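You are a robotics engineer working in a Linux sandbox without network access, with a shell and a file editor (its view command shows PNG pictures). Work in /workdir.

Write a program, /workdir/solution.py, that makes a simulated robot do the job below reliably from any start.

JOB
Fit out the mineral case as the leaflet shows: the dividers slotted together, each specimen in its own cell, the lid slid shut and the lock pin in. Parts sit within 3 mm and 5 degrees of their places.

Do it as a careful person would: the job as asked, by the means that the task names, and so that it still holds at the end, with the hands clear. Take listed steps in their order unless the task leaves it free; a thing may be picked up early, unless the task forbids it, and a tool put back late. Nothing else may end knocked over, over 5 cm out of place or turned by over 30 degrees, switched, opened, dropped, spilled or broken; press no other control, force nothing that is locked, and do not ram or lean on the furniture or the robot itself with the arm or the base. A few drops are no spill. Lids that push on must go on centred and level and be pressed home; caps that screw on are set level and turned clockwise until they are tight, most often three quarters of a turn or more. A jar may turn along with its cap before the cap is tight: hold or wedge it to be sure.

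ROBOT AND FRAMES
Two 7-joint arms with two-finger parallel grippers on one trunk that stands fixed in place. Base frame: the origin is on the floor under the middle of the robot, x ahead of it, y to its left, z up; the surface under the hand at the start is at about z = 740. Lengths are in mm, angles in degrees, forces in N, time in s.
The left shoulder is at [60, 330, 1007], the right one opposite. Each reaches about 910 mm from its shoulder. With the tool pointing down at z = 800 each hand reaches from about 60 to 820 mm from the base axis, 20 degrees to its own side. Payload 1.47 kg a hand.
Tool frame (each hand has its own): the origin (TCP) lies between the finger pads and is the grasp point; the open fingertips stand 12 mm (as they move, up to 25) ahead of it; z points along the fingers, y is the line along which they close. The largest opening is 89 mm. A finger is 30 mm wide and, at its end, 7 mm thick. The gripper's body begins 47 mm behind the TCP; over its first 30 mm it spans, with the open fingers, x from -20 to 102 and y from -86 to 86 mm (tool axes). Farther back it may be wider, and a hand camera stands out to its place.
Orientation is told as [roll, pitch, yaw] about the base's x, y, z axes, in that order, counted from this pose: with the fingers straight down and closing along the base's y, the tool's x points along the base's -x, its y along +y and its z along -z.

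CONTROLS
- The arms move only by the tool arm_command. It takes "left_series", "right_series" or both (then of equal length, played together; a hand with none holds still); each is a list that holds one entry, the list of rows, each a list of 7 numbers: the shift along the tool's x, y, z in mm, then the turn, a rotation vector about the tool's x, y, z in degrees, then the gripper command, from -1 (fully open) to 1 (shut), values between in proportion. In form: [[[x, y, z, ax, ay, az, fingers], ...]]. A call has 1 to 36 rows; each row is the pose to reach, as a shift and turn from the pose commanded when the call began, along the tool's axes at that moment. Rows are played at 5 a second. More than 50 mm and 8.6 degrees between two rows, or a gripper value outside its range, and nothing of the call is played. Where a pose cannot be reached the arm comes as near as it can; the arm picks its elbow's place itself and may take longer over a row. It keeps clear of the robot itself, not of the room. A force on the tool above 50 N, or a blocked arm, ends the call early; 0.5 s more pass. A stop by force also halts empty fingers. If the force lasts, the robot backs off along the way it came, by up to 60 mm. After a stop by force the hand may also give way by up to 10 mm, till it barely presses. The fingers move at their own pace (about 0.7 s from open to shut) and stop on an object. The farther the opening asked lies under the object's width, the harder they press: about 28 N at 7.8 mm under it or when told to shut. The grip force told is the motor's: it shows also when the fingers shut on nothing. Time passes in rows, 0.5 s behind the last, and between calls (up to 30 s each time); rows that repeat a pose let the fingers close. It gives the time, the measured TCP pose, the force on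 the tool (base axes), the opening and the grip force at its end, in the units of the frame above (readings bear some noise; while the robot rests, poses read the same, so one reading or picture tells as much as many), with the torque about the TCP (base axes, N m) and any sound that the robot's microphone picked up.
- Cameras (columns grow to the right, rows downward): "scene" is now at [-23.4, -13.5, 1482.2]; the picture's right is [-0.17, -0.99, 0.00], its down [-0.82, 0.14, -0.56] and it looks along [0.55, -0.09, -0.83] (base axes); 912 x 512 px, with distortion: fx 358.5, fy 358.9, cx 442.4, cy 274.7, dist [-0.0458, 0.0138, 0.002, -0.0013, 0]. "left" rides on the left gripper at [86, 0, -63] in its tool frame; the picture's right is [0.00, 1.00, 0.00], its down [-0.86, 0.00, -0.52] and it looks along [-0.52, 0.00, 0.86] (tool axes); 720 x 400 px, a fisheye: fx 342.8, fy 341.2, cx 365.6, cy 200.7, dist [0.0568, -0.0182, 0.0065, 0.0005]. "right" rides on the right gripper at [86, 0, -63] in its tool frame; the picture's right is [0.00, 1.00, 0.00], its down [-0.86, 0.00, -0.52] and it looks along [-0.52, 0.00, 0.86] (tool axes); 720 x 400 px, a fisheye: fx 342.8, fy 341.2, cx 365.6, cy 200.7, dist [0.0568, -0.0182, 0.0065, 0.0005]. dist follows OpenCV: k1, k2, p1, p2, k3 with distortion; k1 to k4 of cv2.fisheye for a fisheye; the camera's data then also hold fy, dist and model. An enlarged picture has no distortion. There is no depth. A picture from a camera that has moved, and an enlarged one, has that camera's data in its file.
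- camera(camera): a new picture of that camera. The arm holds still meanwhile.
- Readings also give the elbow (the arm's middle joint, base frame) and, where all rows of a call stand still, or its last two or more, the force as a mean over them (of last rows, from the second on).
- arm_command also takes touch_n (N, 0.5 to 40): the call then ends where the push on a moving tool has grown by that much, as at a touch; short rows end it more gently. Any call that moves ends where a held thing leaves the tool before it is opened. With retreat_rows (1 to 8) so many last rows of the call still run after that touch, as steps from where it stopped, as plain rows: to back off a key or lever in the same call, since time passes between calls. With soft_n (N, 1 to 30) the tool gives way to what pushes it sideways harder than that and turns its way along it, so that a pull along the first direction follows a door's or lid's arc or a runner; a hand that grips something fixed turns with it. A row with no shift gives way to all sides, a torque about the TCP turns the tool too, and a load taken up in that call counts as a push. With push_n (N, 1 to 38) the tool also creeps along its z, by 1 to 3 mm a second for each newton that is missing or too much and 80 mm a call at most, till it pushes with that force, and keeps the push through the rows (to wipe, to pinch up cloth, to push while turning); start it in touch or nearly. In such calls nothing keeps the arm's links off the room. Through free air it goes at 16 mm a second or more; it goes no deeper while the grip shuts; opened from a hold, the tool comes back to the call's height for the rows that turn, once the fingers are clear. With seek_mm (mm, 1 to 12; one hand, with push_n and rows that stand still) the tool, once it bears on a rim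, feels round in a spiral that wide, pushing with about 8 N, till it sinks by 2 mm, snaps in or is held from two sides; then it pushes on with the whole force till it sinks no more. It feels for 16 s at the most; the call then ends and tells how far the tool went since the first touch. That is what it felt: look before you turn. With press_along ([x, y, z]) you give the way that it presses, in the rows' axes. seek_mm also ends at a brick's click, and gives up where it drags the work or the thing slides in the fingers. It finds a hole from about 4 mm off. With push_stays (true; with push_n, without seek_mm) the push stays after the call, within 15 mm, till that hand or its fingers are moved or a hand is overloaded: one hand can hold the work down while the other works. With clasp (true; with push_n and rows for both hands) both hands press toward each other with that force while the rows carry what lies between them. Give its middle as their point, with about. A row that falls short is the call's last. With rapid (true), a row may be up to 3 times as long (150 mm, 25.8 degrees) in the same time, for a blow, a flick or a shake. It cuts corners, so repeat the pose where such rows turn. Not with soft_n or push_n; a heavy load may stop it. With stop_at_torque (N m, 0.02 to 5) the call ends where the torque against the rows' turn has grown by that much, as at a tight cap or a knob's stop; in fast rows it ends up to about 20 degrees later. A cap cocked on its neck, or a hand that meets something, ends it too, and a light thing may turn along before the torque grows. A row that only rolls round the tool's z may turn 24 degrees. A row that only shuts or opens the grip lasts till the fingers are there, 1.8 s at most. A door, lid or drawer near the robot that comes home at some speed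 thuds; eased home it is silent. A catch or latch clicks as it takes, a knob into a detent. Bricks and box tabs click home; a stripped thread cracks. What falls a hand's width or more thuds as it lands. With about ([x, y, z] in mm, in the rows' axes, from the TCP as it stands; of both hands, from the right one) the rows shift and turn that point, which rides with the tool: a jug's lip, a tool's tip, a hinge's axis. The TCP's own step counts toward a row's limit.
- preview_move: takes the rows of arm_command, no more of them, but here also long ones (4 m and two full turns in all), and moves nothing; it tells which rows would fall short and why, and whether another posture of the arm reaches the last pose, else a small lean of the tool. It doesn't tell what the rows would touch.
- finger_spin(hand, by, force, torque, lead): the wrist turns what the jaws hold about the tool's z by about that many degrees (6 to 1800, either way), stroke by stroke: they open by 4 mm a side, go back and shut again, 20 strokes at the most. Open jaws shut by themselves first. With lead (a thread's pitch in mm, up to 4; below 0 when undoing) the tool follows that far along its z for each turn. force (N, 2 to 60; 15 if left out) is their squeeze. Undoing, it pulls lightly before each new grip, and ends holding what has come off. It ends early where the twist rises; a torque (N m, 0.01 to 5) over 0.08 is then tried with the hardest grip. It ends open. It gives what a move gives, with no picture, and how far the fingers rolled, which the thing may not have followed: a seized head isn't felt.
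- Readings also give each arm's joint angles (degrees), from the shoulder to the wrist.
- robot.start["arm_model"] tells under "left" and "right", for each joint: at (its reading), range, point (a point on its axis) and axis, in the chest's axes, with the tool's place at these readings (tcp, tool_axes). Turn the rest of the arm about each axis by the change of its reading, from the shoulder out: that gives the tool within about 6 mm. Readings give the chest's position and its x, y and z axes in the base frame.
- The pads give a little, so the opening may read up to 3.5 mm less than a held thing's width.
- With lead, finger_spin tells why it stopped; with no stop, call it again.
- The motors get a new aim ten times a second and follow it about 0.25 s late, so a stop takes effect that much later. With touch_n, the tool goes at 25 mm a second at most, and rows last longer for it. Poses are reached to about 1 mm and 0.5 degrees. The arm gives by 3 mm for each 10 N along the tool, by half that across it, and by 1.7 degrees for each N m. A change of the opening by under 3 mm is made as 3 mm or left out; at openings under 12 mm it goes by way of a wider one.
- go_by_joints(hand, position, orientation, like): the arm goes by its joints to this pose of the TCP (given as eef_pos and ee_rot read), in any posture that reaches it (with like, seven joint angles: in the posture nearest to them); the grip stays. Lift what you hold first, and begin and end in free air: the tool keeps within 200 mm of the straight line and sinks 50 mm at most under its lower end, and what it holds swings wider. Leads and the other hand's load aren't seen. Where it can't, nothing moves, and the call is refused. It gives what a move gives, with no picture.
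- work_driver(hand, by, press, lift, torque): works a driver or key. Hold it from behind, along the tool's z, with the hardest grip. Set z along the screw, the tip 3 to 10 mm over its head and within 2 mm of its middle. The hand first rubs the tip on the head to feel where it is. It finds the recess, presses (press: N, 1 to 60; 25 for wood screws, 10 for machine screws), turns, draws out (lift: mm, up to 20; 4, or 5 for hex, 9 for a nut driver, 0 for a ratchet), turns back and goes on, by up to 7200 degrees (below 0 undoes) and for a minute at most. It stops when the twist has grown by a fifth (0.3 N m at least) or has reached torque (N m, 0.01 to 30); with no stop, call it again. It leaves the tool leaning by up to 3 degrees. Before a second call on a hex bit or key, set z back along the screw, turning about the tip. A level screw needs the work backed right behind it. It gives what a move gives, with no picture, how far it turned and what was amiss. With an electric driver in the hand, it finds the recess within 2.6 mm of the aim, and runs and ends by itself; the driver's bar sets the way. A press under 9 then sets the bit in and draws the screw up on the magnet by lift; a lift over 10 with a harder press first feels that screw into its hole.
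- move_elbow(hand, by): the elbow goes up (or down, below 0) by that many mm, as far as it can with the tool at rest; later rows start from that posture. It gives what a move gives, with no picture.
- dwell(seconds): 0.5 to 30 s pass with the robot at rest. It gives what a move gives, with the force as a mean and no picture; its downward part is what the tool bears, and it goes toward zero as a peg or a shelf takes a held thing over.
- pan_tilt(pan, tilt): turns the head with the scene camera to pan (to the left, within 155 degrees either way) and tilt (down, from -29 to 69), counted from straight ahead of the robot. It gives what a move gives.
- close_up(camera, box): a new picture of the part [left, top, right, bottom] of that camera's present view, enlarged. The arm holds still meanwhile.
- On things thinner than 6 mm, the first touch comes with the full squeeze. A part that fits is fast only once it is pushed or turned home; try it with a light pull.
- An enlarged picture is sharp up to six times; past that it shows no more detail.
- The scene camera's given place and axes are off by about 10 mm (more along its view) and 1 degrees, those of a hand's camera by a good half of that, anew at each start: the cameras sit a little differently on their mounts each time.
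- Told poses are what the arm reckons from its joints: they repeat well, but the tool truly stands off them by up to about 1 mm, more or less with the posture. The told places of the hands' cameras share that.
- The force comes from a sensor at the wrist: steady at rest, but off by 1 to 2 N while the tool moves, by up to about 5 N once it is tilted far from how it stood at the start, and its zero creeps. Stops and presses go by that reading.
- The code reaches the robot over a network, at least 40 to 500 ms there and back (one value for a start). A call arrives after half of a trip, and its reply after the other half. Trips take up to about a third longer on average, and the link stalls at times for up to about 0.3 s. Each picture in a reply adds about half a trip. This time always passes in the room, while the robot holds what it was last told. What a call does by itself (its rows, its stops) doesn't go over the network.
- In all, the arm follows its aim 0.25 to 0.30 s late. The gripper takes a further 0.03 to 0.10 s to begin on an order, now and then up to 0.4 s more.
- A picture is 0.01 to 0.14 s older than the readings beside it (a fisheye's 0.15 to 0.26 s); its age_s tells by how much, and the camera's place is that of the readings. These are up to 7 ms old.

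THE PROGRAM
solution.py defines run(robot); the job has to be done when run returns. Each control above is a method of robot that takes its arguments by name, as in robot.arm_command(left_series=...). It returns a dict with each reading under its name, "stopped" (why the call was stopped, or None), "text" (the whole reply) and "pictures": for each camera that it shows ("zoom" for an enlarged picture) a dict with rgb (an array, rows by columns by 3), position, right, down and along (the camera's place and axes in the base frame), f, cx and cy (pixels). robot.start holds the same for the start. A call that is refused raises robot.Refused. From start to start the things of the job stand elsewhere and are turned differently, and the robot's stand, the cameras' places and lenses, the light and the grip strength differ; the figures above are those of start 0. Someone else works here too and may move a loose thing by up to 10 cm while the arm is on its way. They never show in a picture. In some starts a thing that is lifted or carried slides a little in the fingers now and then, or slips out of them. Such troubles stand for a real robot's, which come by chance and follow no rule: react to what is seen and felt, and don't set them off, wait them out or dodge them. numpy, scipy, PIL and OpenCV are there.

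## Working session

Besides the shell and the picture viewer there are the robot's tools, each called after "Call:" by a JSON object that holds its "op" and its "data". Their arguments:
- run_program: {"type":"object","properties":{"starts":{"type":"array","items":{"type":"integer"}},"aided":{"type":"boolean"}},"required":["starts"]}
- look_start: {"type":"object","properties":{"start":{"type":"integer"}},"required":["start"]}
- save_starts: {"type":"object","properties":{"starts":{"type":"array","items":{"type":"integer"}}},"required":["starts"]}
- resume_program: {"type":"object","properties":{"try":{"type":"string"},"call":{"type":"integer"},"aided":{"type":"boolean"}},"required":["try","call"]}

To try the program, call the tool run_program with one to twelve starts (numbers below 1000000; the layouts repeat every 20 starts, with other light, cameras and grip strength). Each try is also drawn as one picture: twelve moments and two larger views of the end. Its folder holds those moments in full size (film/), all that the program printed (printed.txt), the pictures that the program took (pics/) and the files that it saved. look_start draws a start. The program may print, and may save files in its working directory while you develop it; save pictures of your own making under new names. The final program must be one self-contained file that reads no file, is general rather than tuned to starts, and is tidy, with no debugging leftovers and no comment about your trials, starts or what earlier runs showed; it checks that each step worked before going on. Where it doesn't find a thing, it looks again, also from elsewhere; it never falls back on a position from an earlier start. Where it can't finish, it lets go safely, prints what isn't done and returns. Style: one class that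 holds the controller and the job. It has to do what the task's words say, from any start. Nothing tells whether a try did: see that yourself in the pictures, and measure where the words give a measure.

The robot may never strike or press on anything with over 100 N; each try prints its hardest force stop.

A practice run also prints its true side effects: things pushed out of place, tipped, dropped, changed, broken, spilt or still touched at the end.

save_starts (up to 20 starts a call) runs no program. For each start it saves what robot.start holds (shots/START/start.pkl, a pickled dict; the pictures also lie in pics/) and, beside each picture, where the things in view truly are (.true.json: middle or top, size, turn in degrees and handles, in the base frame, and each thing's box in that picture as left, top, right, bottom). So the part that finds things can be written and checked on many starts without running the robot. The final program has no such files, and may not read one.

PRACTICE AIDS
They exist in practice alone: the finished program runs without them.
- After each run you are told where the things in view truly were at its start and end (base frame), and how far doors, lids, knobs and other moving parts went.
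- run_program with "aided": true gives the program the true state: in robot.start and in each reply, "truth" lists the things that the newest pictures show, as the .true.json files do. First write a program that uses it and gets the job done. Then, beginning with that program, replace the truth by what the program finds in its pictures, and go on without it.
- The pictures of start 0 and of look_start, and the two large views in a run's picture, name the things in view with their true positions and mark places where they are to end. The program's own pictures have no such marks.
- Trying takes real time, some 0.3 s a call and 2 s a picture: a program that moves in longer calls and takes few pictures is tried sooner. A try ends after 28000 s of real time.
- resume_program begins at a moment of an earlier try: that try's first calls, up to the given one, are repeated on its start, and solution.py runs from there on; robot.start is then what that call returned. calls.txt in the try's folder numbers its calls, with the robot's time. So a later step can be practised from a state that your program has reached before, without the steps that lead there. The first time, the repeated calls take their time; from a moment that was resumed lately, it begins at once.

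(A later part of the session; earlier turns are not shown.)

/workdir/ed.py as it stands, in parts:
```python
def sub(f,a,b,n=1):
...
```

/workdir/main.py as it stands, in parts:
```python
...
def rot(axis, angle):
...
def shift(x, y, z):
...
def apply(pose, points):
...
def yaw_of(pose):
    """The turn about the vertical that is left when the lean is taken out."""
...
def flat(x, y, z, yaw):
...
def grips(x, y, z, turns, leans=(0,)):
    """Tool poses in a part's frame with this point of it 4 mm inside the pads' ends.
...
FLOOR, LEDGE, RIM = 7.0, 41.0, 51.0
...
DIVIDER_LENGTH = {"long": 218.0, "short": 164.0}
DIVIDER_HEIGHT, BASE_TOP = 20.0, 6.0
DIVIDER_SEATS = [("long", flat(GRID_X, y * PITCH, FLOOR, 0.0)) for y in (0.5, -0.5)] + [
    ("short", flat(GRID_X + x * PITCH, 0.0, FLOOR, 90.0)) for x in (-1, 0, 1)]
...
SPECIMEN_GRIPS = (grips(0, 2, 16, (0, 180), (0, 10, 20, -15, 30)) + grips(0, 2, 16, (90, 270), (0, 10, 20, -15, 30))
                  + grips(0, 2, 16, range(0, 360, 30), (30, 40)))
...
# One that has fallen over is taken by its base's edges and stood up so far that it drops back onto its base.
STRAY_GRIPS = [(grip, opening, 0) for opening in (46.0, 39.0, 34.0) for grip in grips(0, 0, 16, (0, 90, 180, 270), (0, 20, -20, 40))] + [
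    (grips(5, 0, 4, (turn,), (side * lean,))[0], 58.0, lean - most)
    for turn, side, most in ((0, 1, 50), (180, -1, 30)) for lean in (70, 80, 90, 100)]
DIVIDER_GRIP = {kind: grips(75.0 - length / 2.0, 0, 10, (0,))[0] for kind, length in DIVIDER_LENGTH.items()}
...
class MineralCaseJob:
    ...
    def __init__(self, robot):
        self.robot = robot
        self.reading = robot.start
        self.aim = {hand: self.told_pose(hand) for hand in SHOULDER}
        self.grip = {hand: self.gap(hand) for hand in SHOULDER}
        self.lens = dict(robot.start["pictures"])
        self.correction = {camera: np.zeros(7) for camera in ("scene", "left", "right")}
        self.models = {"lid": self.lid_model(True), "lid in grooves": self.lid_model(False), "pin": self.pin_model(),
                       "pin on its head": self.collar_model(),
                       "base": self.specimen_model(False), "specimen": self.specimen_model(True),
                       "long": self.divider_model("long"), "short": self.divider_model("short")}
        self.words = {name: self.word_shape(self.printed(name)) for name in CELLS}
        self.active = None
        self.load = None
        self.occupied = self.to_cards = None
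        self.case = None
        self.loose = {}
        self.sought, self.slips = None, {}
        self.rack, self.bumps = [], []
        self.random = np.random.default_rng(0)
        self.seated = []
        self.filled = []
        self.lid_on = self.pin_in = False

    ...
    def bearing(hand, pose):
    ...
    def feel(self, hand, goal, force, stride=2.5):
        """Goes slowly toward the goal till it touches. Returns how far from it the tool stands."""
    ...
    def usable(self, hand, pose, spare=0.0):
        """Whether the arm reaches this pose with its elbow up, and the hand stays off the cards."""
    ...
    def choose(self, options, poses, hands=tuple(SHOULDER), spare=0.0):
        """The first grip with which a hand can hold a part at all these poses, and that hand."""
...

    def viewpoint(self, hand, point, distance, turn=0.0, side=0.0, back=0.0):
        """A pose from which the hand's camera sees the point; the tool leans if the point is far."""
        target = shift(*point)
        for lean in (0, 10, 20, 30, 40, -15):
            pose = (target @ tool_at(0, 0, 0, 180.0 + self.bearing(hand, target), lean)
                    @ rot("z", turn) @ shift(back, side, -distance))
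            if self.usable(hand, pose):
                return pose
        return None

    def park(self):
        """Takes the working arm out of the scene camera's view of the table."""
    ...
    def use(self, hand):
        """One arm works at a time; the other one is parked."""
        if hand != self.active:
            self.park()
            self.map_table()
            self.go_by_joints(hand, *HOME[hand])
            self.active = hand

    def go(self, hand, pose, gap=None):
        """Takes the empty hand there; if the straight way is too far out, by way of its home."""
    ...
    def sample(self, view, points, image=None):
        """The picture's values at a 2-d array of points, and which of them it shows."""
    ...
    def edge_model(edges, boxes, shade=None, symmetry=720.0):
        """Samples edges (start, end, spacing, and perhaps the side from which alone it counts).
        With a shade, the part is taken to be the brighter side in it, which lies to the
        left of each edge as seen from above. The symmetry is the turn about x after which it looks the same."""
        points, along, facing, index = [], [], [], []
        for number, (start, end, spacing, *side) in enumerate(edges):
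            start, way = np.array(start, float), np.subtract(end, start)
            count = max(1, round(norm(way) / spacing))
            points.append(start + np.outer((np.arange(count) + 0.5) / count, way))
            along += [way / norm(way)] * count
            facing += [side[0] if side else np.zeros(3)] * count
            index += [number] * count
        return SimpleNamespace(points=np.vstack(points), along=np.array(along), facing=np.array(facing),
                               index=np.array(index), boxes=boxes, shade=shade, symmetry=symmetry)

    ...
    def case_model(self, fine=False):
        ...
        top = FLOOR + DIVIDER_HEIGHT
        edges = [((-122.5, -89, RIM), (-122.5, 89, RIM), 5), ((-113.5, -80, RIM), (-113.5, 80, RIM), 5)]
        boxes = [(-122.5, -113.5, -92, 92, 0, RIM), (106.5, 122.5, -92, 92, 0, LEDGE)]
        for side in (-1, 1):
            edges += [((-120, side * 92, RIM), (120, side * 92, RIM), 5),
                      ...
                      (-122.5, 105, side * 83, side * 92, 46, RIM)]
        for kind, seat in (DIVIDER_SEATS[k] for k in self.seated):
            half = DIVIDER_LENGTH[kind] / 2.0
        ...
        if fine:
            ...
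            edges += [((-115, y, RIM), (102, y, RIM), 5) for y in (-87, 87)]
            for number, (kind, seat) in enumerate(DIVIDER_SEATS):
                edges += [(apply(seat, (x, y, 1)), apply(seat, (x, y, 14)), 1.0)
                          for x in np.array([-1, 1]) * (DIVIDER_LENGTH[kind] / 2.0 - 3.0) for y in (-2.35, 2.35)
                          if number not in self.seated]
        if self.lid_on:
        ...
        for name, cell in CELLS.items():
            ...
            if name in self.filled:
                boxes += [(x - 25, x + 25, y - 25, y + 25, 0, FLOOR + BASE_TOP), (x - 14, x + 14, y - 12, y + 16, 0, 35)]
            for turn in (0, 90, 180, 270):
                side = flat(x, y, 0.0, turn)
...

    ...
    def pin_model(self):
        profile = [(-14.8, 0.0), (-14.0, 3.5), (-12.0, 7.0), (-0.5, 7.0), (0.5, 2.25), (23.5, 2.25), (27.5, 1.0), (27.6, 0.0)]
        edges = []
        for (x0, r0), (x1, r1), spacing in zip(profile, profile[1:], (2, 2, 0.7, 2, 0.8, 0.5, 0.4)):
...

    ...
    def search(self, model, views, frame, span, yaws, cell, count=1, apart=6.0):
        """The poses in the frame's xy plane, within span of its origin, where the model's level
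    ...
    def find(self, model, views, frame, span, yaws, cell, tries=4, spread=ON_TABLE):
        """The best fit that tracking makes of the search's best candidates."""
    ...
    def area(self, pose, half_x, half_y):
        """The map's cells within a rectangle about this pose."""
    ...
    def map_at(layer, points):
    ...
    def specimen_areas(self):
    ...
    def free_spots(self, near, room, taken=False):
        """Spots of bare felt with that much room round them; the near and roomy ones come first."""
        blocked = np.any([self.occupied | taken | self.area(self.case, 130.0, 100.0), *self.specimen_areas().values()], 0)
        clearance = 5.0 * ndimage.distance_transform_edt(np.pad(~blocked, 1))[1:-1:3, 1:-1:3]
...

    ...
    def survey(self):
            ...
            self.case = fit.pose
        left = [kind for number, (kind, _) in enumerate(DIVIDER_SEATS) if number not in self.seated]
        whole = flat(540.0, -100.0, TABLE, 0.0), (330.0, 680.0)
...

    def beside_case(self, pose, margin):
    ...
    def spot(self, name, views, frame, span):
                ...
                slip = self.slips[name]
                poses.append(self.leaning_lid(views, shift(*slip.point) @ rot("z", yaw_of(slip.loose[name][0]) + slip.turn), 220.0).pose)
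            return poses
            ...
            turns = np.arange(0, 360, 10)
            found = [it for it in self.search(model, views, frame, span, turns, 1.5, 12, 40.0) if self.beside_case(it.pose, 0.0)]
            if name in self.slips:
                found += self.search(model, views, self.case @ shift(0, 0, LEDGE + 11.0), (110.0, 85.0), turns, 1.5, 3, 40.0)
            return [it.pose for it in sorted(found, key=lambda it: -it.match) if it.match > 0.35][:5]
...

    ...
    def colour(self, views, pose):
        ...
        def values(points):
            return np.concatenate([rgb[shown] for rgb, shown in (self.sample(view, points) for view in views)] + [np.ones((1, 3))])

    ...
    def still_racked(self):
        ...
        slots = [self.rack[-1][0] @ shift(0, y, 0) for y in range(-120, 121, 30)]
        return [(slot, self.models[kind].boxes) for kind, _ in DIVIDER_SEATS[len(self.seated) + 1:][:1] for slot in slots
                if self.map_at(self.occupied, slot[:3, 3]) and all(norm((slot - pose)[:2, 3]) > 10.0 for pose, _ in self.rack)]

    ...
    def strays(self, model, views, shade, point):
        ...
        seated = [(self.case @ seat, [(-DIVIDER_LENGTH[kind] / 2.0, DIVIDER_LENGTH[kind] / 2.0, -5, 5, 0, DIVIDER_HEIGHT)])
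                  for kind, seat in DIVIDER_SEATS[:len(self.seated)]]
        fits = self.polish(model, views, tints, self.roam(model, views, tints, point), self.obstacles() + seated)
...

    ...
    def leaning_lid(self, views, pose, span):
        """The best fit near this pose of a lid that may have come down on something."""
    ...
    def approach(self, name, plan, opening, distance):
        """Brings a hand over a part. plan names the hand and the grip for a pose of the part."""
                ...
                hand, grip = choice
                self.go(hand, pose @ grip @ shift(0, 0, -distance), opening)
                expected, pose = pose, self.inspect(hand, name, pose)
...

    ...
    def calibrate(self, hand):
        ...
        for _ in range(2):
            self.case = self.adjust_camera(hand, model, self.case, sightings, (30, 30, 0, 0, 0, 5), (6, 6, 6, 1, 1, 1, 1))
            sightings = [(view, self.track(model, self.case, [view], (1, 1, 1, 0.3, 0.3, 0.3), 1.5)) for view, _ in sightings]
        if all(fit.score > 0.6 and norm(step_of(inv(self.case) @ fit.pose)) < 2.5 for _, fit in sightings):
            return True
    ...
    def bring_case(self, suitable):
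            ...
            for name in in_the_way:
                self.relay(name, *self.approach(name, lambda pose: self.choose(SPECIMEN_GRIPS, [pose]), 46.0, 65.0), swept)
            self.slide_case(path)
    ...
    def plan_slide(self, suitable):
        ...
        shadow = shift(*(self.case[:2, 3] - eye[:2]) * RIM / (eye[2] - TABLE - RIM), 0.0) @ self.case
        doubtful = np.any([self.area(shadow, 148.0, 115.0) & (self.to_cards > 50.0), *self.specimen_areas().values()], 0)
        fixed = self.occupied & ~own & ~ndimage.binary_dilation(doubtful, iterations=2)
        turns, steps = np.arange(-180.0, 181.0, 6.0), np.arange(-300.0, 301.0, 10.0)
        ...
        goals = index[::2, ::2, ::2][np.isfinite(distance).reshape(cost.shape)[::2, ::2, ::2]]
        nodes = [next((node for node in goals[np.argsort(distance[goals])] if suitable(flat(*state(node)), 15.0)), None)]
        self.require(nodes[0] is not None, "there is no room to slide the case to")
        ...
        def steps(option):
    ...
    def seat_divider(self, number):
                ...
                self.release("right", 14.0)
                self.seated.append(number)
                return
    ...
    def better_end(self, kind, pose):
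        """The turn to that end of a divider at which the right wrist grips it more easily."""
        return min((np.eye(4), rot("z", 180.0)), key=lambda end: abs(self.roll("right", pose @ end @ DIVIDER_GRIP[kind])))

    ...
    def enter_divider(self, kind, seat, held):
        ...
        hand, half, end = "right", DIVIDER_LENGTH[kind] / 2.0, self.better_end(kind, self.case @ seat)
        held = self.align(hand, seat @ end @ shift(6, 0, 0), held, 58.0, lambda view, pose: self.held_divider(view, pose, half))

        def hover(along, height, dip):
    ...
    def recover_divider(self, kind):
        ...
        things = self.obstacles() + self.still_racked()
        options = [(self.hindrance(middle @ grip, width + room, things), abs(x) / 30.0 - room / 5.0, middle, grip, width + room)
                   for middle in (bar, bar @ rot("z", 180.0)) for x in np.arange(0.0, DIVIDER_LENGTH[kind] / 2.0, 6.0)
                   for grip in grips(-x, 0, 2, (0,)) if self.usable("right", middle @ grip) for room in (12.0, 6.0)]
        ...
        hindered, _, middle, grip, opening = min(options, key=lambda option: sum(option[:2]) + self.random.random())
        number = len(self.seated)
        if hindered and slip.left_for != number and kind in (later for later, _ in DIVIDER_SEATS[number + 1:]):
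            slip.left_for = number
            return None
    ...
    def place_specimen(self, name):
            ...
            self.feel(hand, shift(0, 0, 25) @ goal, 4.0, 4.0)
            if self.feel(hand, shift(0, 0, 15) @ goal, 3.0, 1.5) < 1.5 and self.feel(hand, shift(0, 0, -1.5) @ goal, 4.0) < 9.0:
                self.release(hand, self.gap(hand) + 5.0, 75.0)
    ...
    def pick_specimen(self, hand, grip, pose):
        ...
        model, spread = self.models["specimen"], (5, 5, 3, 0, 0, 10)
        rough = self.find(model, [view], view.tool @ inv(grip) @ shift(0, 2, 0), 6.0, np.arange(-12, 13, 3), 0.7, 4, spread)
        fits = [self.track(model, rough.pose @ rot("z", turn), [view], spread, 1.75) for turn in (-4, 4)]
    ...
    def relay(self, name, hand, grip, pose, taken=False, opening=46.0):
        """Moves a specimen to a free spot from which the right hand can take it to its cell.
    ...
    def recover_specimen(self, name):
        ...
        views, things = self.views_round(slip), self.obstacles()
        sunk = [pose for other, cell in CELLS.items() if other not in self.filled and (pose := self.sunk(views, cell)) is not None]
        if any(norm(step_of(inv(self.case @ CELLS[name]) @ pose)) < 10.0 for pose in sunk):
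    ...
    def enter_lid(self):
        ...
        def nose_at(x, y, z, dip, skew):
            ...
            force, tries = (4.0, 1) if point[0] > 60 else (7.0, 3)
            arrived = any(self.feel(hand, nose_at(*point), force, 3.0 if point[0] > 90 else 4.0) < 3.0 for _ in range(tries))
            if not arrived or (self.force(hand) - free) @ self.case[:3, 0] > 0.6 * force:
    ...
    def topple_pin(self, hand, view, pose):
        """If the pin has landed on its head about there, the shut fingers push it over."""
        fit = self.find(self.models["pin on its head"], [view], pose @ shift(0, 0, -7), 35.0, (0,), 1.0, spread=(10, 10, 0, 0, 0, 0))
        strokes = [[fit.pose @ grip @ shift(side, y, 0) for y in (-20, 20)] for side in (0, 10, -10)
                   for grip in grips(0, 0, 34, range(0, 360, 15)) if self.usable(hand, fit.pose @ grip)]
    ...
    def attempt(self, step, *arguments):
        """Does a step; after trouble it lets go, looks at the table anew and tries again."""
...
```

View /workdir/pics/a.png

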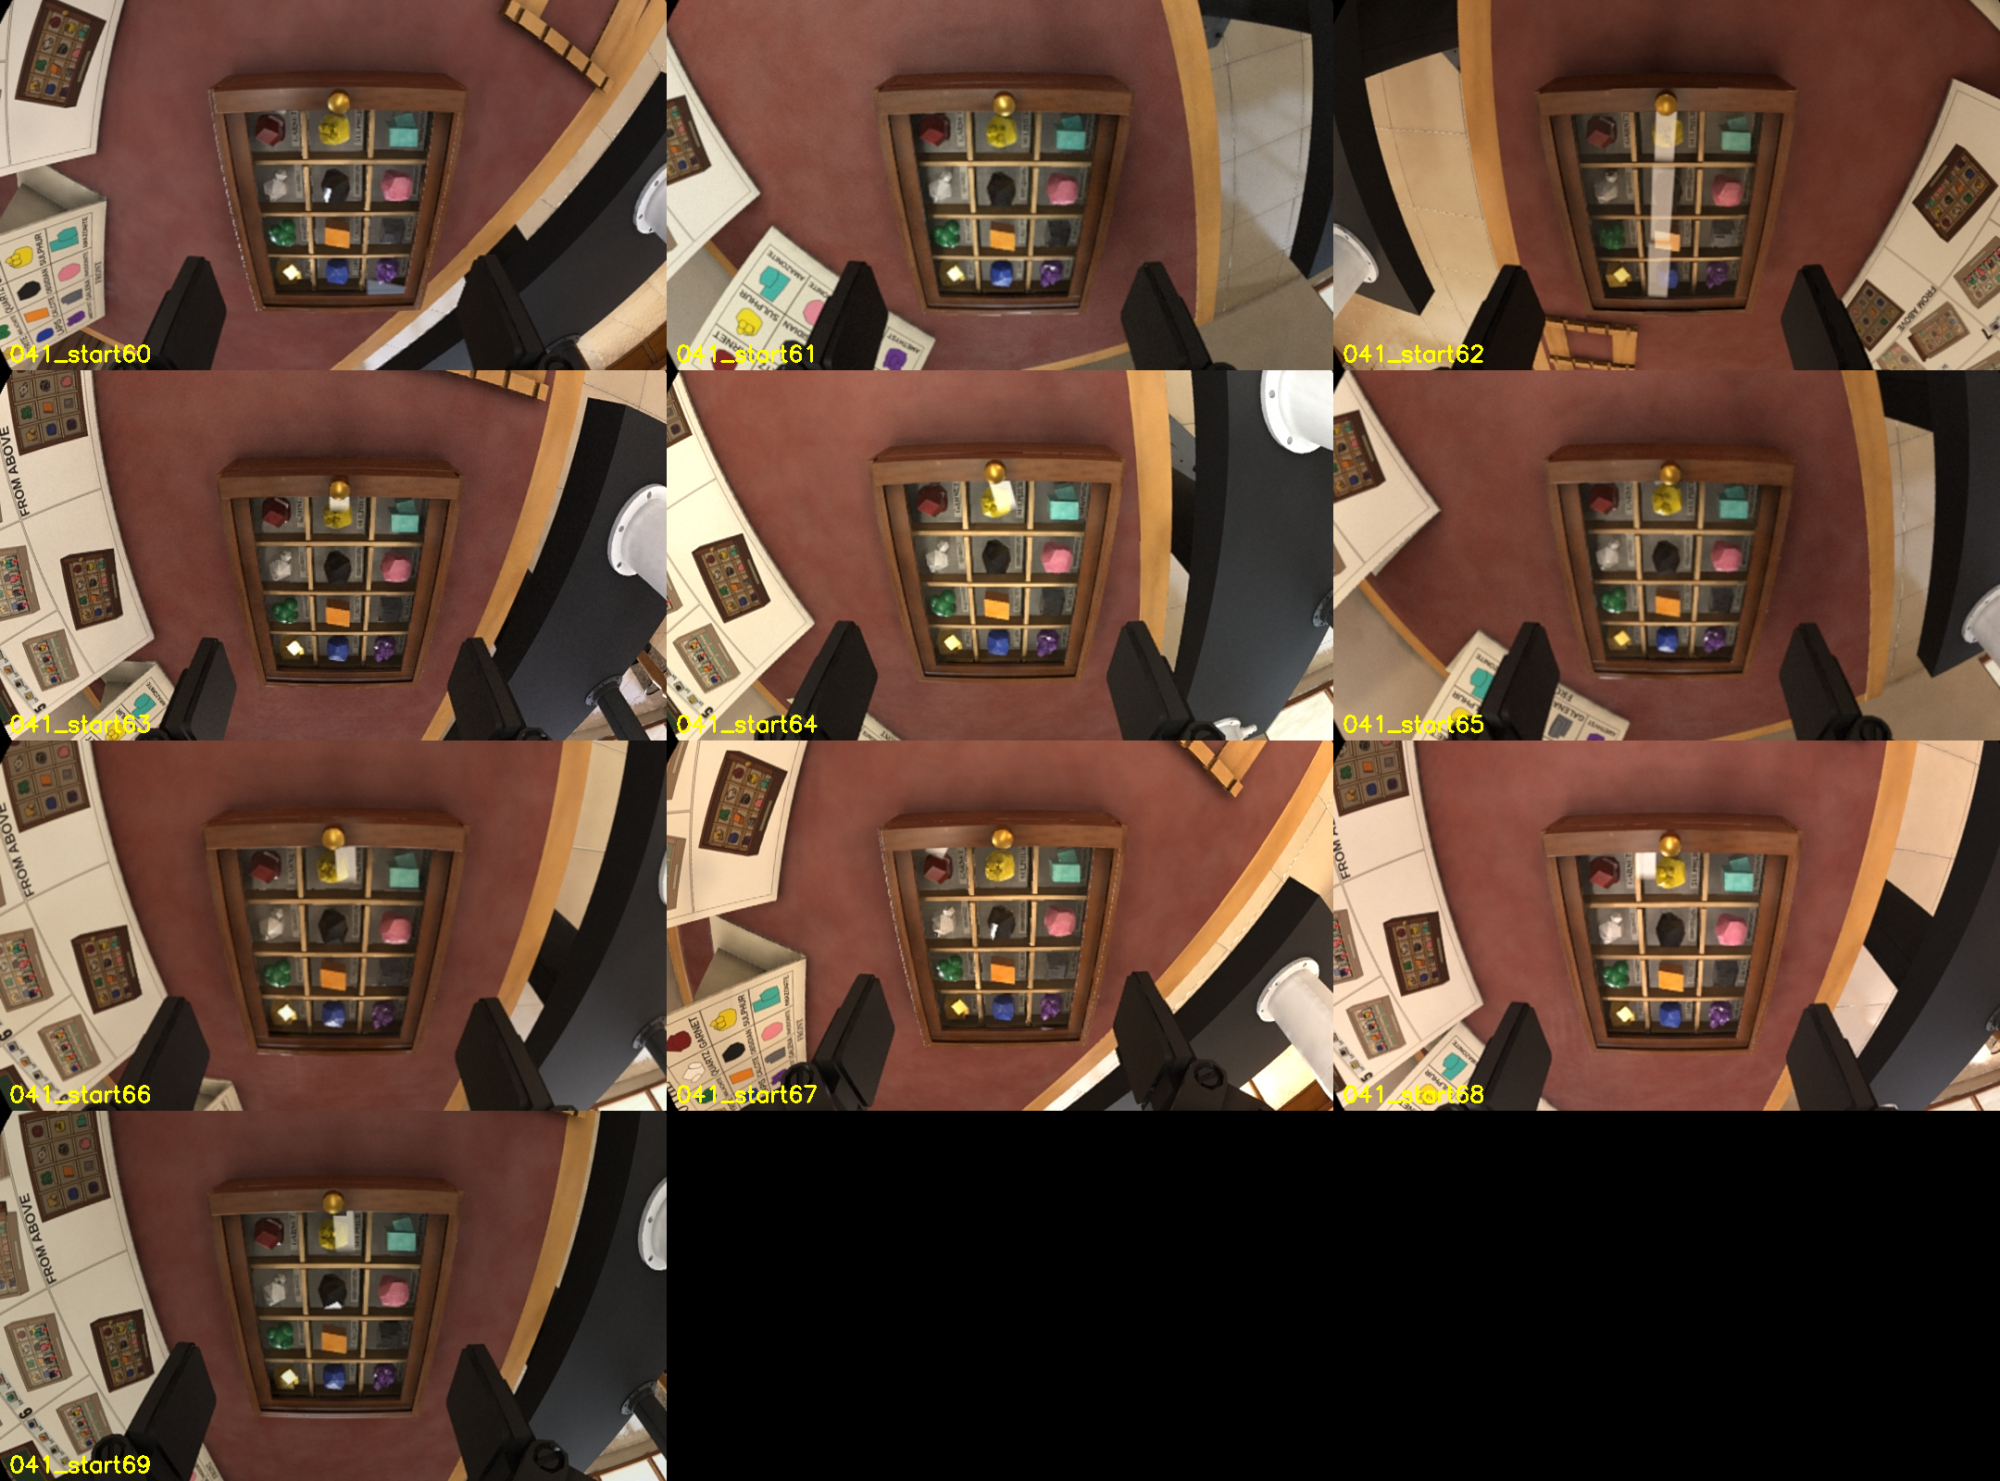

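```bash
cd /workdir && cat ed.py build.sh && cat > /tmp/e.py <<'EOF'
from ed import *
sub('25','''    def viewpoint(self''','''    def stand_off(self, hand, pose, distance):
        """The pose that far back along the fingers, drawn toward the shoulder if it is out of reach."""
        inward = apply(rot("z", self.bearing(hand, pose)), (-10, 0, 0))
        poses = [shift(*inward * steps) @ pose @ shift(0, 0, -distance) for steps in range(5)]
        return next((pose for pose in poses if self.usable(hand, pose)), poses[0])

    def viewpoint(self''')
sub('60','self.go(hand, pose @ grip @ shift(0, 0, -distance), opening)','self.go(hand, self.stand_off(hand, pose @ grip, distance), opening)')
sub('10','self.seated = []','self.seated = 0')
sub('40','for kind, seat in (DIVIDER_SEATS[k] for k in self.seated):','for kind, seat in DIVIDER_SEATS[:self.seated]:')
sub('40','''            for number, (kind, seat) in enumerate(DIVIDER_SEATS):
                edges += [(apply(seat, (x, y, 1)), apply(seat, (x, y, 14)), 1.0)
                          for x in np.array([-1, 1]) * (DIVIDER_LENGTH[kind] / 2.0 - 3.0) for y in (-2.35, 2.35)
                          if number not in self.seated]''','''            for kind, seat in DIVIDER_SEATS[self.seated:]:
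                edges += [(apply(seat, (x, y, 1)), apply(seat, (x, y, 14)), 1.0)
                          for x in np.array([-1, 1]) * (DIVIDER_LENGTH[kind] / 2.0 - 3.0) for y in (-2.35, 2.35)]''')
sub('60','left = [kind for number, (kind, _) in enumerate(DIVIDER_SEATS) if number not in self.seated]','left = [kind for kind, _ in DIVIDER_SEATS[self.seated:]]')
sub('60','DIVIDER_SEATS[len(self.seated) + 1:]','DIVIDER_SEATS[self.seated + 1:]')
sub('60','DIVIDER_SEATS[:len(self.seated)]','DIVIDER_SEATS[:self.seated]')
sub('80','self.seated.append(number)','self.seated = number + 1')
sub('80','''        number = len(self.seated)
        if hindered and slip.left_for != number and kind in (later for later, _ in DIVIDER_SEATS[number + 1:]):
            slip.left_for = number''','''        if hindered and slip.left_for != self.seated and kind in dict(DIVIDER_SEATS[self.seated + 1:]):
            slip.left_for = self.seated''')
EOF
PYTHONPATH=. python3 /tmp/e.py; ./build.sh; grep -n "seated" main.py drop.py | cut -c1-150; awk 'length>120' main.py | wc -l;  awk 'length>125' main.py | wc -l; python3 -m pyflakes main.py 2>&1 | head; cat src/50_fit.py
```

```text
def sub(f,a,b,n=1):
    import glob; f=glob.glob('/workdir/src/'+f+'*')[0] if not f.endswith('.py') else f
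    s=open(f).read(); assert s.count(a)==n,(f,a,s.count(a)); open(f,'w').write(s.replace(a,b))
def between(f,a,b,new):
    import glob; f=glob.glob('/workdir/src/'+f+'*')[0]
    s=open(f).read(); i=s.index(a); j=s.index(b,i+1) if b else len(s); open(f,'w').write(s[:i]+new+s[j:])
#!/bin/bash
cd /workdir; cat src/[0-9]*.py > main.py; python3 -c "import main"
main.py:195:        self.seated = 0
main.py:543:        for kind, seat in DIVIDER_SEATS[:self.seated]:
main.py:551:            for kind, seat in DIVIDER_SEATS[self.seated:]:
main.py:907:        left = [kind for kind, _ in DIVIDER_SEATS[self.seated:]]
main.py:1031:        return [(slot, self.models[kind].boxes) for kind, _ in DIVIDER_SEATS[self.seated + 1:][:1] for slot in slots
main.py:1065:        seated = [(self.case @ seat, [(-DIVIDER_LENGTH[kind] / 2.0, DIVIDER_LENGTH[kind] / 2.0, -5, 5, 0, DIVIDER_HEIGHT)])
main.py:1066:                  for kind, seat in DIVIDER_SEATS[:self.seated]]
main.py:1067:        fits = self.polish(model, views, tints, self.roam(model, views, tints, point), self.obstacles() + seated)
main.py:1362:                self.seated = number + 1
main.py:1455:        if hindered and slip.left_for != self.seated and kind in dict(DIVIDER_SEATS[self.seated + 1:]):
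main.py:1456:            slip.left_for = self.seated
28
14
python3.13: No module named pyflakes
    # ---------------------------------------------------------------- fitting models to pictures

    def in_sight(self, model, eye):
        """Which of a model's points count for an eye at this place in the model's frame."""
        return (((eye - model.points) * model.facing).sum(1) >= 0.0) & ~self.hidden(model.points, eye, model.boxes)

    def match_edges(self, view, model, pose, reach):
        """For each model point in sight, the likeliest edge within reach (mm) across it."""
        eye = apply(inv(pose), self.eye(view)[:3, 3])
        to_eye = rot("x", model.symmetry * round(np.degrees(np.arctan2(-eye[1], eye[2])) / model.symmetry))
        points = apply(to_eye, model.points)
        pixels = self.project(view, apply(pose, points))
        keep = self.shows(view, apply(pose, points), pixels, 6.0) & self.in_sight(model, apply(to_eye.T, eye))
        if keep.sum() < 4:
            return None
        points, pixels = points[keep], pixels[keep]
        tangent = self.project(view, apply(pose, points + 0.5 * apply(to_eye, model.along[keep]))) - pixels
        tangent /= norm(tangent, axis=1)[:, None] + 1e-9
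        normal = np.c_[tangent[:, 1], -tangent[:, 0]]
        scale = view.focal[0] / norm(points - eye, axis=1)
        span = reach * scale.mean() + 1.5
        offsets = np.arange(-np.ceil(span) - 1.0, np.ceil(span) + 1.1, 0.5)
        profile = 0.0
        for along in np.linspace(-1.0, 1.0, 3) * np.clip(0.6 * scale.mean(), 1.0, 3.0):
            at = (pixels[:, None] + offsets[:, None] * normal[:, None] + along * tangent[:, None]).astype(np.float32)
            profile = profile + cv2.remap(view.tone, at[..., 0], at[..., 1], cv2.INTER_CUBIC,
                                          borderMode=cv2.BORDER_REPLICATE) / 3.0
        if model.shade:
            profile = model.shade(profile)
        change, offsets = profile[:, 2:] - profile[:, :-2], offsets[1:-1]
        strength = change if model.shade else norm(change, axis=-1)
        peaks = (strength[:, 1:-1] >= strength[:, 2:]) & (strength[:, 1:-1] > strength[:, :-2])
        merit = peaks * strength[:, 1:-1] * np.exp(-0.5 * (offsets[1:-1] / (0.7 * span)) ** 2)
        rows, best = np.arange(len(merit)), merit.argmax(1) + 1
        before, at_peak, after = (strength[rows, best + k] for k in (-1, 0, 1))
        offset = offsets[best] + 0.25 * np.clip((before - after) / np.minimum(before - 2 * at_peak + after, -1e-6), -2, 2)
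        found = peaks.any(1) & (at_peak > max(0.15, 2.0 * np.percentile(abs(strength), 25)))
        return SimpleNamespace(view=view, points=points, index=model.index[keep], normal=normal,
                               pixels=pixels + normal * offset[:, None], scale=scale, found=found)

    def misses(self, match, pose, correction=None):
        """The distances in mm from the model's edges to the matched ones."""
        off = self.project(match.view, apply(pose, match.points), correction) - match.pixels
        return (off * match.normal).sum(1) / match.scale

    @staticmethod
    def solve(residuals, values, spread, weight, tolerance):
        """Robust Gauss-Newton steps; spread says how far each value is expected to be from zero."""
        spread = np.asarray(spread, float)
        free = np.flatnonzero(spread)
        values, error = values.copy(), residuals(values)
        slopes = np.stack([(residuals(values + 0.01 * np.eye(len(values))[k]) - error) / 0.01 for k in free], 1)
        stiffness = (0.3 / spread[free]) ** 2
        for _ in range(8):
            weighted = slopes.T * weight / (1.0 + (error / tolerance) ** 2)
            step = np.linalg.solve(weighted @ slopes + np.diag(stiffness), -weighted @ error - stiffness * values[free])
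            values[free] += step
            error = error + slopes @ step
        return values

    def track(self, model, pose, views, spread=ON_TABLE, reach=3.0, pivot=(0.0, 0.0, 0.0)):
        """Pulls a pose onto the pictures' edges. Its score is the share of points that then agree."""
        def moved(values):
            return pose @ shift(*pivot) @ nudge(values) @ shift(*np.negative(pivot))

        values = np.zeros(6)
        for distance in (reach, 0.7 * reach, 0.5 * reach, 1.0, 0.7):
            matches = [match for view in views if (match := self.match_edges(view, model, moved(values), distance))]
            if not matches:
                return SimpleNamespace(pose=pose, score=0.0, seen=0, agree=np.zeros(0, bool), index=np.zeros(0, int))
            found = np.concatenate([match.found for match in matches])
            values = self.solve(lambda trial: np.concatenate([self.misses(match, moved(trial)) for match in matches]),
                                values, spread, found, 0.25 * distance)
        agree = np.concatenate([match.found & (abs(self.misses(match, moved(values))) < 0.3 + 0.5 / match.scale)
                                for match in matches])
        return SimpleNamespace(pose=moved(values), score=agree.mean(), seen=len(agree), agree=agree,
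                               index=np.concatenate([match.index for match in matches]))

    def edge_field(self, views, points, cell, shade):
        """Edge directions on a lattice as complex numbers: of the gradient if a shade is given,
        else at twice its angle, which leaves out which side is the brighter."""
        total, count = 0.0, 0.0
        for view in views:
            blur = 0.4 * cell * view.focal[0] / norm(points.mean((0, 1)) - view.told[:3, 3])
            tone, shown = self.sample(view, points, cv2.GaussianBlur(view.tone, (0, 0), max(blur, 0.3)))
            tone = shade(tone) if shade else tone
            field = (cv2.Sobel(tone, cv2.CV_32F, 1, 0) + 1j * cv2.Sobel(tone, cv2.CV_32F, 0, 1)) / 8.0
            if shade:
                field /= abs(field) + 0.35
            else:
                field = (field ** 2).sum(-1)
                field /= abs(field) + 0.06
            total, count = total + field * shown, count + shown
        return (total / np.maximum(count, 1)).astype(np.complex64)

    def search(self, model, views, frame, span, yaws, cell, count=1, apart=6.0):
        """The poses in the frame's xy plane, within span of its origin, where the model's level
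        edges correlate best with the pictures; the best comes first."""
        level = abs(model.along[:, 2]) < 0.1
        spots = model.points[level, 0] + 1j * model.points[level, 1]
        across = 1j * (model.along[level, 0] + 1j * model.along[level, 1])
        heights = np.round(model.points[level, 2] / 2.0)
        extent = np.broadcast_to(span, 2)
        size = [fft.next_fast_len(int(2 * (half + abs(spots).max()) / cell) + 4) for half in extent]
        xs, ys = ((np.arange(n) - n // 2) * cell for n in size)
        layers = [(chosen, fft.fft2(self.edge_field(
            views, self.lattice(frame, xs, ys, model.points[level, 2][chosen].mean()), cell, model.shade)))
            for chosen in (heights == height for height in np.unique(heights))]
        inside = (abs(xs) <= extent[0]) & (abs(ys) <= extent[1])[:, None]
        power = 1 if model.shade else 2
        candidates = []
        for yaw in yaws:
            turn, spectrum = np.exp(1j * np.radians(yaw)), 0.0
            shown = self.in_sight(model, apply(inv(frame @ rot("z", yaw)), self.eye(views[0])[:3, 3]))[level]
            for layer, field in layers:
                chosen = layer & shown
                at = spots[chosen] * turn / cell
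                template = np.zeros(field.shape, np.complex64)
                np.add.at(template, (np.round(at.imag).astype(int), np.round(at.real).astype(int)),
                          (across[chosen] * turn) ** power)
                spectrum = spectrum + field * fft.fft2(template).conj()
            score = np.where(inside, fft.ifft2(spectrum).real / shown.sum(), -1.0).astype(np.float32)
            rows, columns = np.nonzero(inside & (score >= cv2.dilate(score, np.ones((5, 5), np.uint8))))
            best = np.argsort(-score[rows, columns])[:count]
            candidates += [(score[r, c], xs[c] + 1j * ys[r], turn) for r, c in zip(rows[best], columns[best])]
        kept = []
        for score, place, turn in sorted(candidates, key=lambda candidate: -candidate[0]):
            if all(abs(place - other) + abs(turn - other_turn) * abs(spots).max() > apart for _, other, other_turn in kept):
                kept.append((score, place, turn))
                if len(kept) == count:
                    break
        return [SimpleNamespace(pose=frame @ flat(place.real, place.imag, 0.0, np.angle(turn, deg=True)), match=score)
                for score, place, turn in kept]

    def find(self, model, views, frame, span, yaws, cell, tries=4, spread=ON_TABLE):
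        """The best fit that tracking makes of the search's best candidates."""
        fits = [self.track(model, candidate.pose, views, spread, reach=2.5 * max(cell, 1.0))
                for candidate in self.search(model, views, frame, span, yaws, cell, tries)]
        return max(fits, key=lambda fit: fit.score - 5.0 / (fit.seen + 1))

    def roam(self, model, views, tints, centre):
        """Rough poses of a plate that may lie tilted, at any height, near this point. Random poses climb to
        where the views agree on its edges, and their tints, pictures from 0 to 1, show its colour inside them."""
        cell, rng = 2.0, self.random
        origin, across = np.subtract(centre, (220.0, 220.0, 0.0)), np.arange(0.0, 440.0, cell)
        layers = [self.lattice(shift(*origin), across, across, z) for z in np.arange(0.0, 84.0, cell)]
        edges = np.array([self.edge_field(views, layer, cell, None) for layer in layers])
        samples = np.array([[self.sample(view, layer, tint) for layer in layers] for view, tint in zip(views, tints)])
        colour = samples.prod(2).sum(0) / np.maximum(samples[:, :, 1].sum(0), 1.0)
        colour[:, self.map_at(self.to_cards, layers[0]) < 5.0] = -1.0
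        chosen = np.linspace(0, len(model.points) - 1, 36).astype(int)
        points, along = model.points[chosen], model.along[chosen]

        def score(states, edges, colour):
            turns = Rotation.from_euler("xyz", states[:, 3:], degrees=True).as_matrix()
            at, inside = ((turns @ spots.T + (states[:, :3] - origin)[..., None]) / cell for spots in (points, 0.87 * points[::2]))
            ways = turns @ along.T
            field, tint = (volume[tuple(np.clip(np.rint(spots[:, 2 - k]).astype(int), 0, volume.shape[k] - 1) for k in range(3))]
                           for volume, spots in ((edges, at), (colour, inside)))
            return (0.45 * tint.mean(1) - (field * (ways[:, 0] - 1j * ways[:, 1]) ** 2).real.mean(1)
                    + 0.2 * np.minimum(at[:, 2].min(1) + 1.0, 0.0))

        count, degrees = 400000, np.minimum(np.degrees(1.0 / points.max(0)[[1, 0, 0]]), 6.0)
        states = np.c_[centre + rng.uniform((-160, -160, -2), (160, 160, 60), (count, 3)),
                       rng.normal(0.0, (70.0, 12.0), (count, 2)), rng.uniform(0.0, 360.0, count)]
        for blur, keep, steps in ((2.0, 12000, 12), (1.0, 3000, 30), (0.3, 800, 60)):
            volumes = [ndimage.gaussian_filter(volume, (0, blur, blur)) for volume in (edges, colour)]
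            scores = np.concatenate([score(part, *volumes) for part in np.array_split(states, 40)])
            states, scores = self.best_apart(states, scores, keep)
            for _ in range(steps):
                step = rng.normal(0.0, 0.6 + 1.7 * blur, states.shape) * (rng.random(states.shape) < 0.45)
                way = rng.choice((1.0, 6.0), len(states)) * step[:, 0] + 1j * step[:, 1]
                way *= np.exp(1j * np.radians(states[:, 5]))
                trial = states + np.c_[way.real, way.imag, 1.5 * step[:, 2], step[:, 3:] * degrees]
                trial_scores = score(trial, *volumes)
                better = trial_scores > scores
                states[better], scores[better] = trial[better], trial_scores[better]
        return [shift(*state[:3]) @ rot("xyz", state[3:]) for state in self.best_apart(states, 0.3 * scores, 80)[0]]

    def polish(self, model, views, tints, poses, things):
        """Fits of a plate from these rough poses, the best first and no two in one place. A fit counts
        less if little of it is seen, if it lacks the plate's colour, or if it overlaps known things."""
        size = model.points.max(0)

        def fitted(pose):
            fit = self.track(model, pose, views, (10, 10, 10, 15, 10, 10), 2.5)
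            ring, core = (apply(fit.pose, scale * model.points[None]) for scale in (0.87, 0.5))
            tint = np.hstack([tint[shown] for tint, shown in map(self.sample, views, [ring] * len(views), tints)])
            fit.score *= (min(1.0, fit.seen / 1.5 / len(model.points)) * min(1.0, tint.sum() / (0.6 * len(tint) + 1.0))
                          * (1.0 - self.covered(core[0], things).mean()))
            return fit

        def apart(fits):
            kept = []
            for fit in sorted(fits, key=lambda fit: -fit.score):
                offsets = (abs(apply(inv(other.pose), fit.pose[:3, 3])) for other in kept)
                if all(x > size[0] or np.hypot(y, z) > size[1] for x, y, z in offsets):
                    kept.append(fit)
            return kept

        fits = apart(map(fitted, poses))
        slides = [shift(x, 0, 0) for x in np.arange(-48.0, 49.0, 4.0)] if size[0] > 4.0 * size[1] else []
        hinges = [shift(*edge) @ rot(axis, np.degrees(rise / 2.0 / norm(edge))) @ shift(*-edge)
                  for axis, way in (("y", (1, 0, 0)), ("x", (0, 1, 0))) for edge in (size * way, -size * way)
                  for rise in (-20, -10, 10, 20)]
        for more in (slides + hinges, hinges, []):
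            jolts = map(nudge, self.random.normal(0.0, (1.5, 1.5, 2.0, *(150.0 / size[[1, 0]]), 1.0), (12, 6)))
            fits = apart(fits + [fitted(fit.pose @ jolt) for jolt in [*jolts, *more] for fit in fits[:5]])
        return fits

    @staticmethod
    def best_apart(states, scores, count):
        """So many of the best states, and their scores; the more of them share a place, the less they count."""
        places = np.round(states[:, :2] / 25.0) @ (1000.0, 1.0)
        order = np.lexsort((-scores, places))
        rank = np.arange(len(order)) - np.searchsorted(places[order], places[order])
        kept = order[np.argsort(0.15 * np.log1p(rank) - scores[order])[:count]]
        return states[kept], scores[kept]

    def adjust_camera(self, camera, model, pose, sightings, pose_spread, camera_spread):
        """Corrects a camera's mount and focal length, and the model's pose, so that all views agree.
        A sighting is a view with the model's fit to that view alone."""
        values = np.r_[np.zeros(6), self.correction[camera]]
        matches = [self.match_edges(view, model, fit.pose, 0.8) for view, fit in sightings]
        for tolerance in (8.0, 2.0, 0.6, 0.3, 0.3):
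            values = self.solve(
                lambda trial: np.concatenate([self.misses(match, pose @ nudge(trial), trial[6:]) for match in matches]),
                values, np.r_[pose_spread, camera_spread], np.concatenate([match.found for match in matches]), tolerance)
        self.correction[camera] = values[6:]
        return pose @ nudge(values)
```

```bash
cd /workdir && for f in src/*.py; do awk -v f=$(basename $f | cut -c1-2) 'length>120{print f":"NR": "substr($0,1,60)}' $f; done
```

```text
00:143: STRAY_GRIPS = [(grip, opening, 0) for opening in (46.0, 39.0
40:63:                 boxes += [(x - 25, x + 25, y - 25, y + 25, 0
40:111:         profile = [(-14.8, 0.0), (-14.0, 3.5), (-12.0, 7.0),
50:36:         offset = offsets[best] + 0.25 * np.clip((before - af
50:128:             if all(abs(place - other) + abs(turn - other_tur
50:156:             at, inside = ((turns @ spots.T + (states[:, :3] 
50:158:             field, tint = (volume[tuple(np.clip(np.rint(spot
50:228:                 values, np.r_[pose_spread, camera_spread], n
60:38:         blocked = np.any([self.occupied | taken | self.area(
60:78:                 poses.append(self.leaning_lid(views, shift(*
60:83:             found = [it for it in self.search(model, views, 
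60:85:                 found += self.search(model, views, self.case
60:108:             return np.concatenate([rgb[shown] for rgb, shown
60:182:                 if self.map_at(self.occupied, slot[:3, 3]) a
60:215:         seated = [(self.case @ seat, [(-DIVIDER_LENGTH[kind]
70:62:             self.case = self.adjust_camera(hand, model, self
70:63:             sightings = [(view, self.track(model, self.case,
70:99:                 self.relay(name, *self.approach(name, lambda
70:109:         doubtful = np.any([self.area(shadow, 148.0, 115.0) &
70:132:         nodes = [next((node for node in goals[np.argsort(dis
80:27:         return min((np.eye(4), rot("z", 180.0)), key=lambda 
80:52:         held = self.align(hand, seat @ end @ shift(6, 0, 0),
80:99:         options = [(self.hindrance(middle @ grip, width + ro
80:179:             if self.feel(hand, shift(0, 0, 15) @ goal, 3.0, 
80:192:         rough = self.find(model, [view], view.tool @ inv(gri
80:241:         sunk = [pose for other, cell in CELLS.items() if oth
80:321:             arrived = any(self.feel(hand, nose_at(*point), f
80:438:         fit = self.find(self.models["pin on its head"], [vie
```

```bash
cd /workdir && cp main.py /tmp/before.py && cat > /tmp/e.py <<'EOF'
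from ed import *
sub('00','''STRAY_GRIPS = [(grip, opening, 0) for opening in (46.0, 39.0, 34.0) for grip in grips(0, 0, 16, (0, 90, 180, 270), (0, 20, -20, 40))] + [
    (grips(5, 0, 4, (turn,), (side * lean,))[0], 58.0, lean - most)
    for turn, side, most in ((0, 1, 50), (180, -1, 30)) for lean in (70, 80, 90, 100)]''',
'''STRAY_GRIPS = ([(grip, opening, 0) for opening in (46.0, 39.0, 34.0)
                for grip in grips(0, 0, 16, (0, 90, 180, 270), (0, 20, -20, 40))]
               + [(grips(5, 0, 4, (turn,), (side * lean,))[0], 58.0, lean - most)
                  for turn, side, most in ((0, 1, 50), (180, -1, 30)) for lean in (70, 80, 90, 100)])''')
sub('40','FLOOR + BASE_TOP), (x - 14,','FLOOR + BASE_TOP),\n                          (x - 14,')
sub('40','(-0.5, 7.0), (0.5, 2.25)','(-0.5, 7.0),\n                   (0.5, 2.25)')
sub('50','''        offset = offsets[best] + 0.25 * np.clip((before - after) / np.minimum(before - 2 * at_peak + after, -1e-6), -2, 2)''',
'''        bend = np.minimum(before - 2 * at_peak + after, -1e-6)
        offset = offsets[best] + 0.25 * np.clip((before - after) / bend, -2, 2)''')
sub('50','> apart for _, other, other_turn in kept):','> apart\n                   for _, other, other_turn in kept):')
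sub('50','[..., None]) / cell for spots in','[..., None]) / cell\n                          for spots in')
sub('50','volume.shape[k] - 1) for k in range(3))]','volume.shape[k] - 1)\n                                        for k in range(3))]')
sub('50','''        for tolerance in (8.0, 2.0, 0.6, 0.3, 0.3):''','''        found = np.concatenate([match.found for match in matches])
        for tolerance in (8.0, 2.0, 0.6, 0.3, 0.3):''')
sub('50','camera_spread], np.concatenate([match.found for match in matches]), tolerance)','camera_spread], found, tolerance)')
sub('60','''blocked = np.any([self.occupied | taken | self.area(self.case, 130.0, 100.0), *self.specimen_areas().values()], 0)''',
'''blocked = np.any([self.occupied | taken, self.area(self.case, 130.0, 100.0),
                          *self.specimen_areas().values()], 0)''')
sub('60','''                poses.append(self.leaning_lid(views, shift(*slip.point) @ rot("z", yaw_of(slip.loose[name][0]) + slip.turn), 220.0).pose)''',
'''                fallen = flat(*slip.point, yaw_of(slip.loose[name][0]) + slip.turn)
                poses.append(self.leaning_lid(views, fallen, 220.0).pose)''')
sub('60','12, 40.0) if self.beside_case(it.pose, 0.0)]','12, 40.0)\n                     if self.beside_case(it.pose, 0.0)]')
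sub('60','''                found += self.search(model, views, self.case @ shift(0, 0, LEDGE + 11.0), (110.0''','''                on_lid = self.case @ shift(0, 0, LEDGE + 11.0)
                found += self.search(model, views, on_lid, (110.0''')
sub('60','''            return np.concatenate([rgb[shown] for rgb, shown in (self.sample(view, points) for view in views)] + [np.ones((1, 3))])''',
'''            samples = [self.sample(view, points) for view in views]
            return np.concatenate([rgb[shown] for rgb, shown in samples] + [np.ones((1, 3))])''')
sub('60','''        return [(slot, self.models[kind].boxes) for kind, _ in DIVIDER_SEATS[self.seated + 1:][:1] for slot in slots
                if self.map_at(self.occupied, slot[:3, 3]) and all(''','''        return [(slot, self.models[kind].boxes) for kind, _ in DIVIDER_SEATS[self.seated + 1:][:1] for slot in slots
                if self.map_at(self.occupied, slot[:3, 3])
                and all(''')
sub('60','''[(-DIVIDER_LENGTH[kind] / 2.0, DIVIDER_LENGTH[kind] / 2.0, -5, 5, 0, DIVIDER_HEIGHT)])''','''np.add(self.models[kind].boxes, (0, 0, -3, 3, 0, 0)))''')
sub('70','sightings, (30, 30, 0, 0, 0, 5), (6, 6','sightings,\n                                           (30, 30, 0, 0, 0, 5), (6, 6')
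sub('70','0.3), 1.5)) for view, _ in sightings]','0.3), 1.5))\n                         for view, _ in sightings]')
sub('70','''                self.relay(name, *self.approach(name, lambda pose: self.choose(SPECIMEN_GRIPS, [pose]), 46.0, 65.0), swept)''',
'''                hand, grip, pose = self.approach(name, lambda pose: self.choose(SPECIMEN_GRIPS, [pose]), 46.0, 65.0)
                self.relay(name, hand, grip, pose, swept)''')
sub('70','(self.to_cards > 50.0), *self','(self.to_cards > 50.0),\n                           *self')
sub('70','''        nodes = [next((node for node in goals[np.argsort(distance[goals])] if''','''        nearest = goals[np.argsort(distance[goals])]
        nodes = [next((node for node in nearest if''')
sub('80','rot("z", 180.0)), key=lambda end:','rot("z", 180.0)),\n                   key=lambda end:')
sub('80','58.0, lambda view, pose: self.held_divider','58.0,\n                          lambda view, pose: self.held_divider')
sub('80','- room / 5.0, middle, grip, width + room)','- room / 5.0,\n                    middle, grip, width + room)')
sub('80','''            if self.feel(hand, shift(0, 0, 15) @ goal, 3.0, 1.5) < 1.5 and self.feel(hand, shift(0, 0, -1.5) @ goal, 4.0) < 9.0:''',
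'''            entered = self.feel(hand, shift(0, 0, 15) @ goal, 3.0, 1.5) < 1.5
            if entered and self.feel(hand, shift(0, 0, -1.5) @ goal, 4.0) < 9.0:''')
sub('80','''        rough = self.find(model, [view], view.tool @ inv(grip) @ shift(0, 2, 0), 6.0,''','''        expected = view.tool @ inv(grip) @ shift(0, 2, 0)
        rough = self.find(model, [view], expected, 6.0,''')
sub('80','CELLS.items() if other not in self.filled and','CELLS.items()\n                if other not in self.filled and')
sub('80','''            arrived = any(self.feel(hand, nose_at(*point), force, 3.0 if point[0] > 90 else 4.0) < 3.0 for _ in range(tries))''',
'''            stride = 3.0 if point[0] > 90 else 4.0
            arrived = any(self.feel(hand, nose_at(*point), force, stride) < 3.0 for _ in range(tries))''')
sub('80','(0,), 1.0, spread=(10, 10, 0, 0, 0, 0))','(0,), 1.0,\n                        spread=(10, 10, 0, 0, 0, 0))')
sub('80','''        self.park()
        print("Not done''','''        if not self.attempt(self.park):
            steps.append(("taking the hands clear",))
        print("Not done''')
EOF
PYTHONPATH=. python3 /tmp/e.py; ./build.sh; awk 'length>120' main.py | wc -l
cat > /tmp/unused.py <<'EOF'
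import ast,re,collections
s=open('/workdir/main.py').read(); t=ast.parse(s)
loads=collections.Counter(n.id for n in ast.walk(t) if isinstance(n,ast.Name) and isinstance(n.ctx,ast.Load))
attrs=collections.Counter(n.attr for n in ast.walk(t) if isinstance(n,ast.Attribute) and isinstance(n.ctx,ast.Load))
for n in t.body:
    if isinstance(n,ast.Assign):
        for x in ast.walk(n.targets[0]):
            if isinstance(x,ast.Name) and not loads[x.id]: print('const',x.id)
    if isinstance(n,ast.FunctionDef) and not loads[n.name]: print('fn',n.name)
    if isinstance(n,(ast.Import,ast.ImportFrom)):
        for a in n.names:
            if not loads[a.asname or a.name]: print('imp',a.name)
for f in ast.walk(t):
    if isinstance(f,ast.FunctionDef):
        if not(loads[f.name] or attrs[f.name]): print('def',f.name)
        L={n.id for n in ast.walk(f) if isinstance(n,ast.Name) and isinstance(n.ctx,ast.Load)}
        S={n.id for n in ast.walk(f) if isinstance(n,ast.Name) and isinstance(n.ctx,ast.Store)}|{a.arg for a in f.args.args}
        if S-L-{'_','self'}: print(f.name,S-L-{'_','self'})
for n in ast.walk(t):
    if isinstance(n,ast.Attribute) and isinstance(n.ctx,ast.Store) and not attrs[n.attr]: print('attr',n.attr)
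    if isinstance(n,ast.Call) and getattr(n.func,'id','')=='SimpleNamespace':
        for k in n.keywords:
            if k.arg and not attrs[k.arg]: print('ns',k.arg)
EOF
python3 /tmp/unused.py; grep -n "\.index\|\.agree\|index=" main.py
```

```text
0
fn run
def __init__
ns agree
ns agree
516:                               index=np.array(index), boxes=boxes, shade=shade, symmetry=symmetry)
661:        return SimpleNamespace(view=view, points=points, index=model.index[keep], normal=normal,
693:                return SimpleNamespace(pose=pose, score=0.0, seen=0, agree=np.zeros(0, bool), index=np.zeros(0, int))
700:                               index=np.concatenate([match.index for match in matches]))
```

```bash
cd /workdir && cat > /tmp/e.py <<'EOF'
from ed import *
sub('40','''        points, along, facing, index = [], [], [], []
        for number, (start, end, spacing, *side) in enumerate(edges):''','''        points, along, facing = [], [], []
        for start, end, spacing, *side in edges:''')
sub('40','''            index += [number] * count
''','')
sub('40','index=np.array(index), ','')
sub('50','''points=points, index=model.index[keep], normal=normal,
                               pixels=pixels + normal * offset[:, None], scale''','''points=points, normal=normal, pixels=pixels + normal * offset[:, None],
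                               scale''')
sub('50',', agree=np.zeros(0, bool), index=np.zeros(0, int))',')')
sub('50',''', agree=agree,
                               index=np.concatenate([match.index for match in matches]))''',')')
EOF
PYTHONPATH=. python3 /tmp/e.py; ./build.sh; python3 /tmp/unused.py; cat solution.py
```

```text
fn run
def __init__
import sys; sys.path.insert(0,'/workdir')
from lab import *
def run(robot): Lab(robot).run()
```

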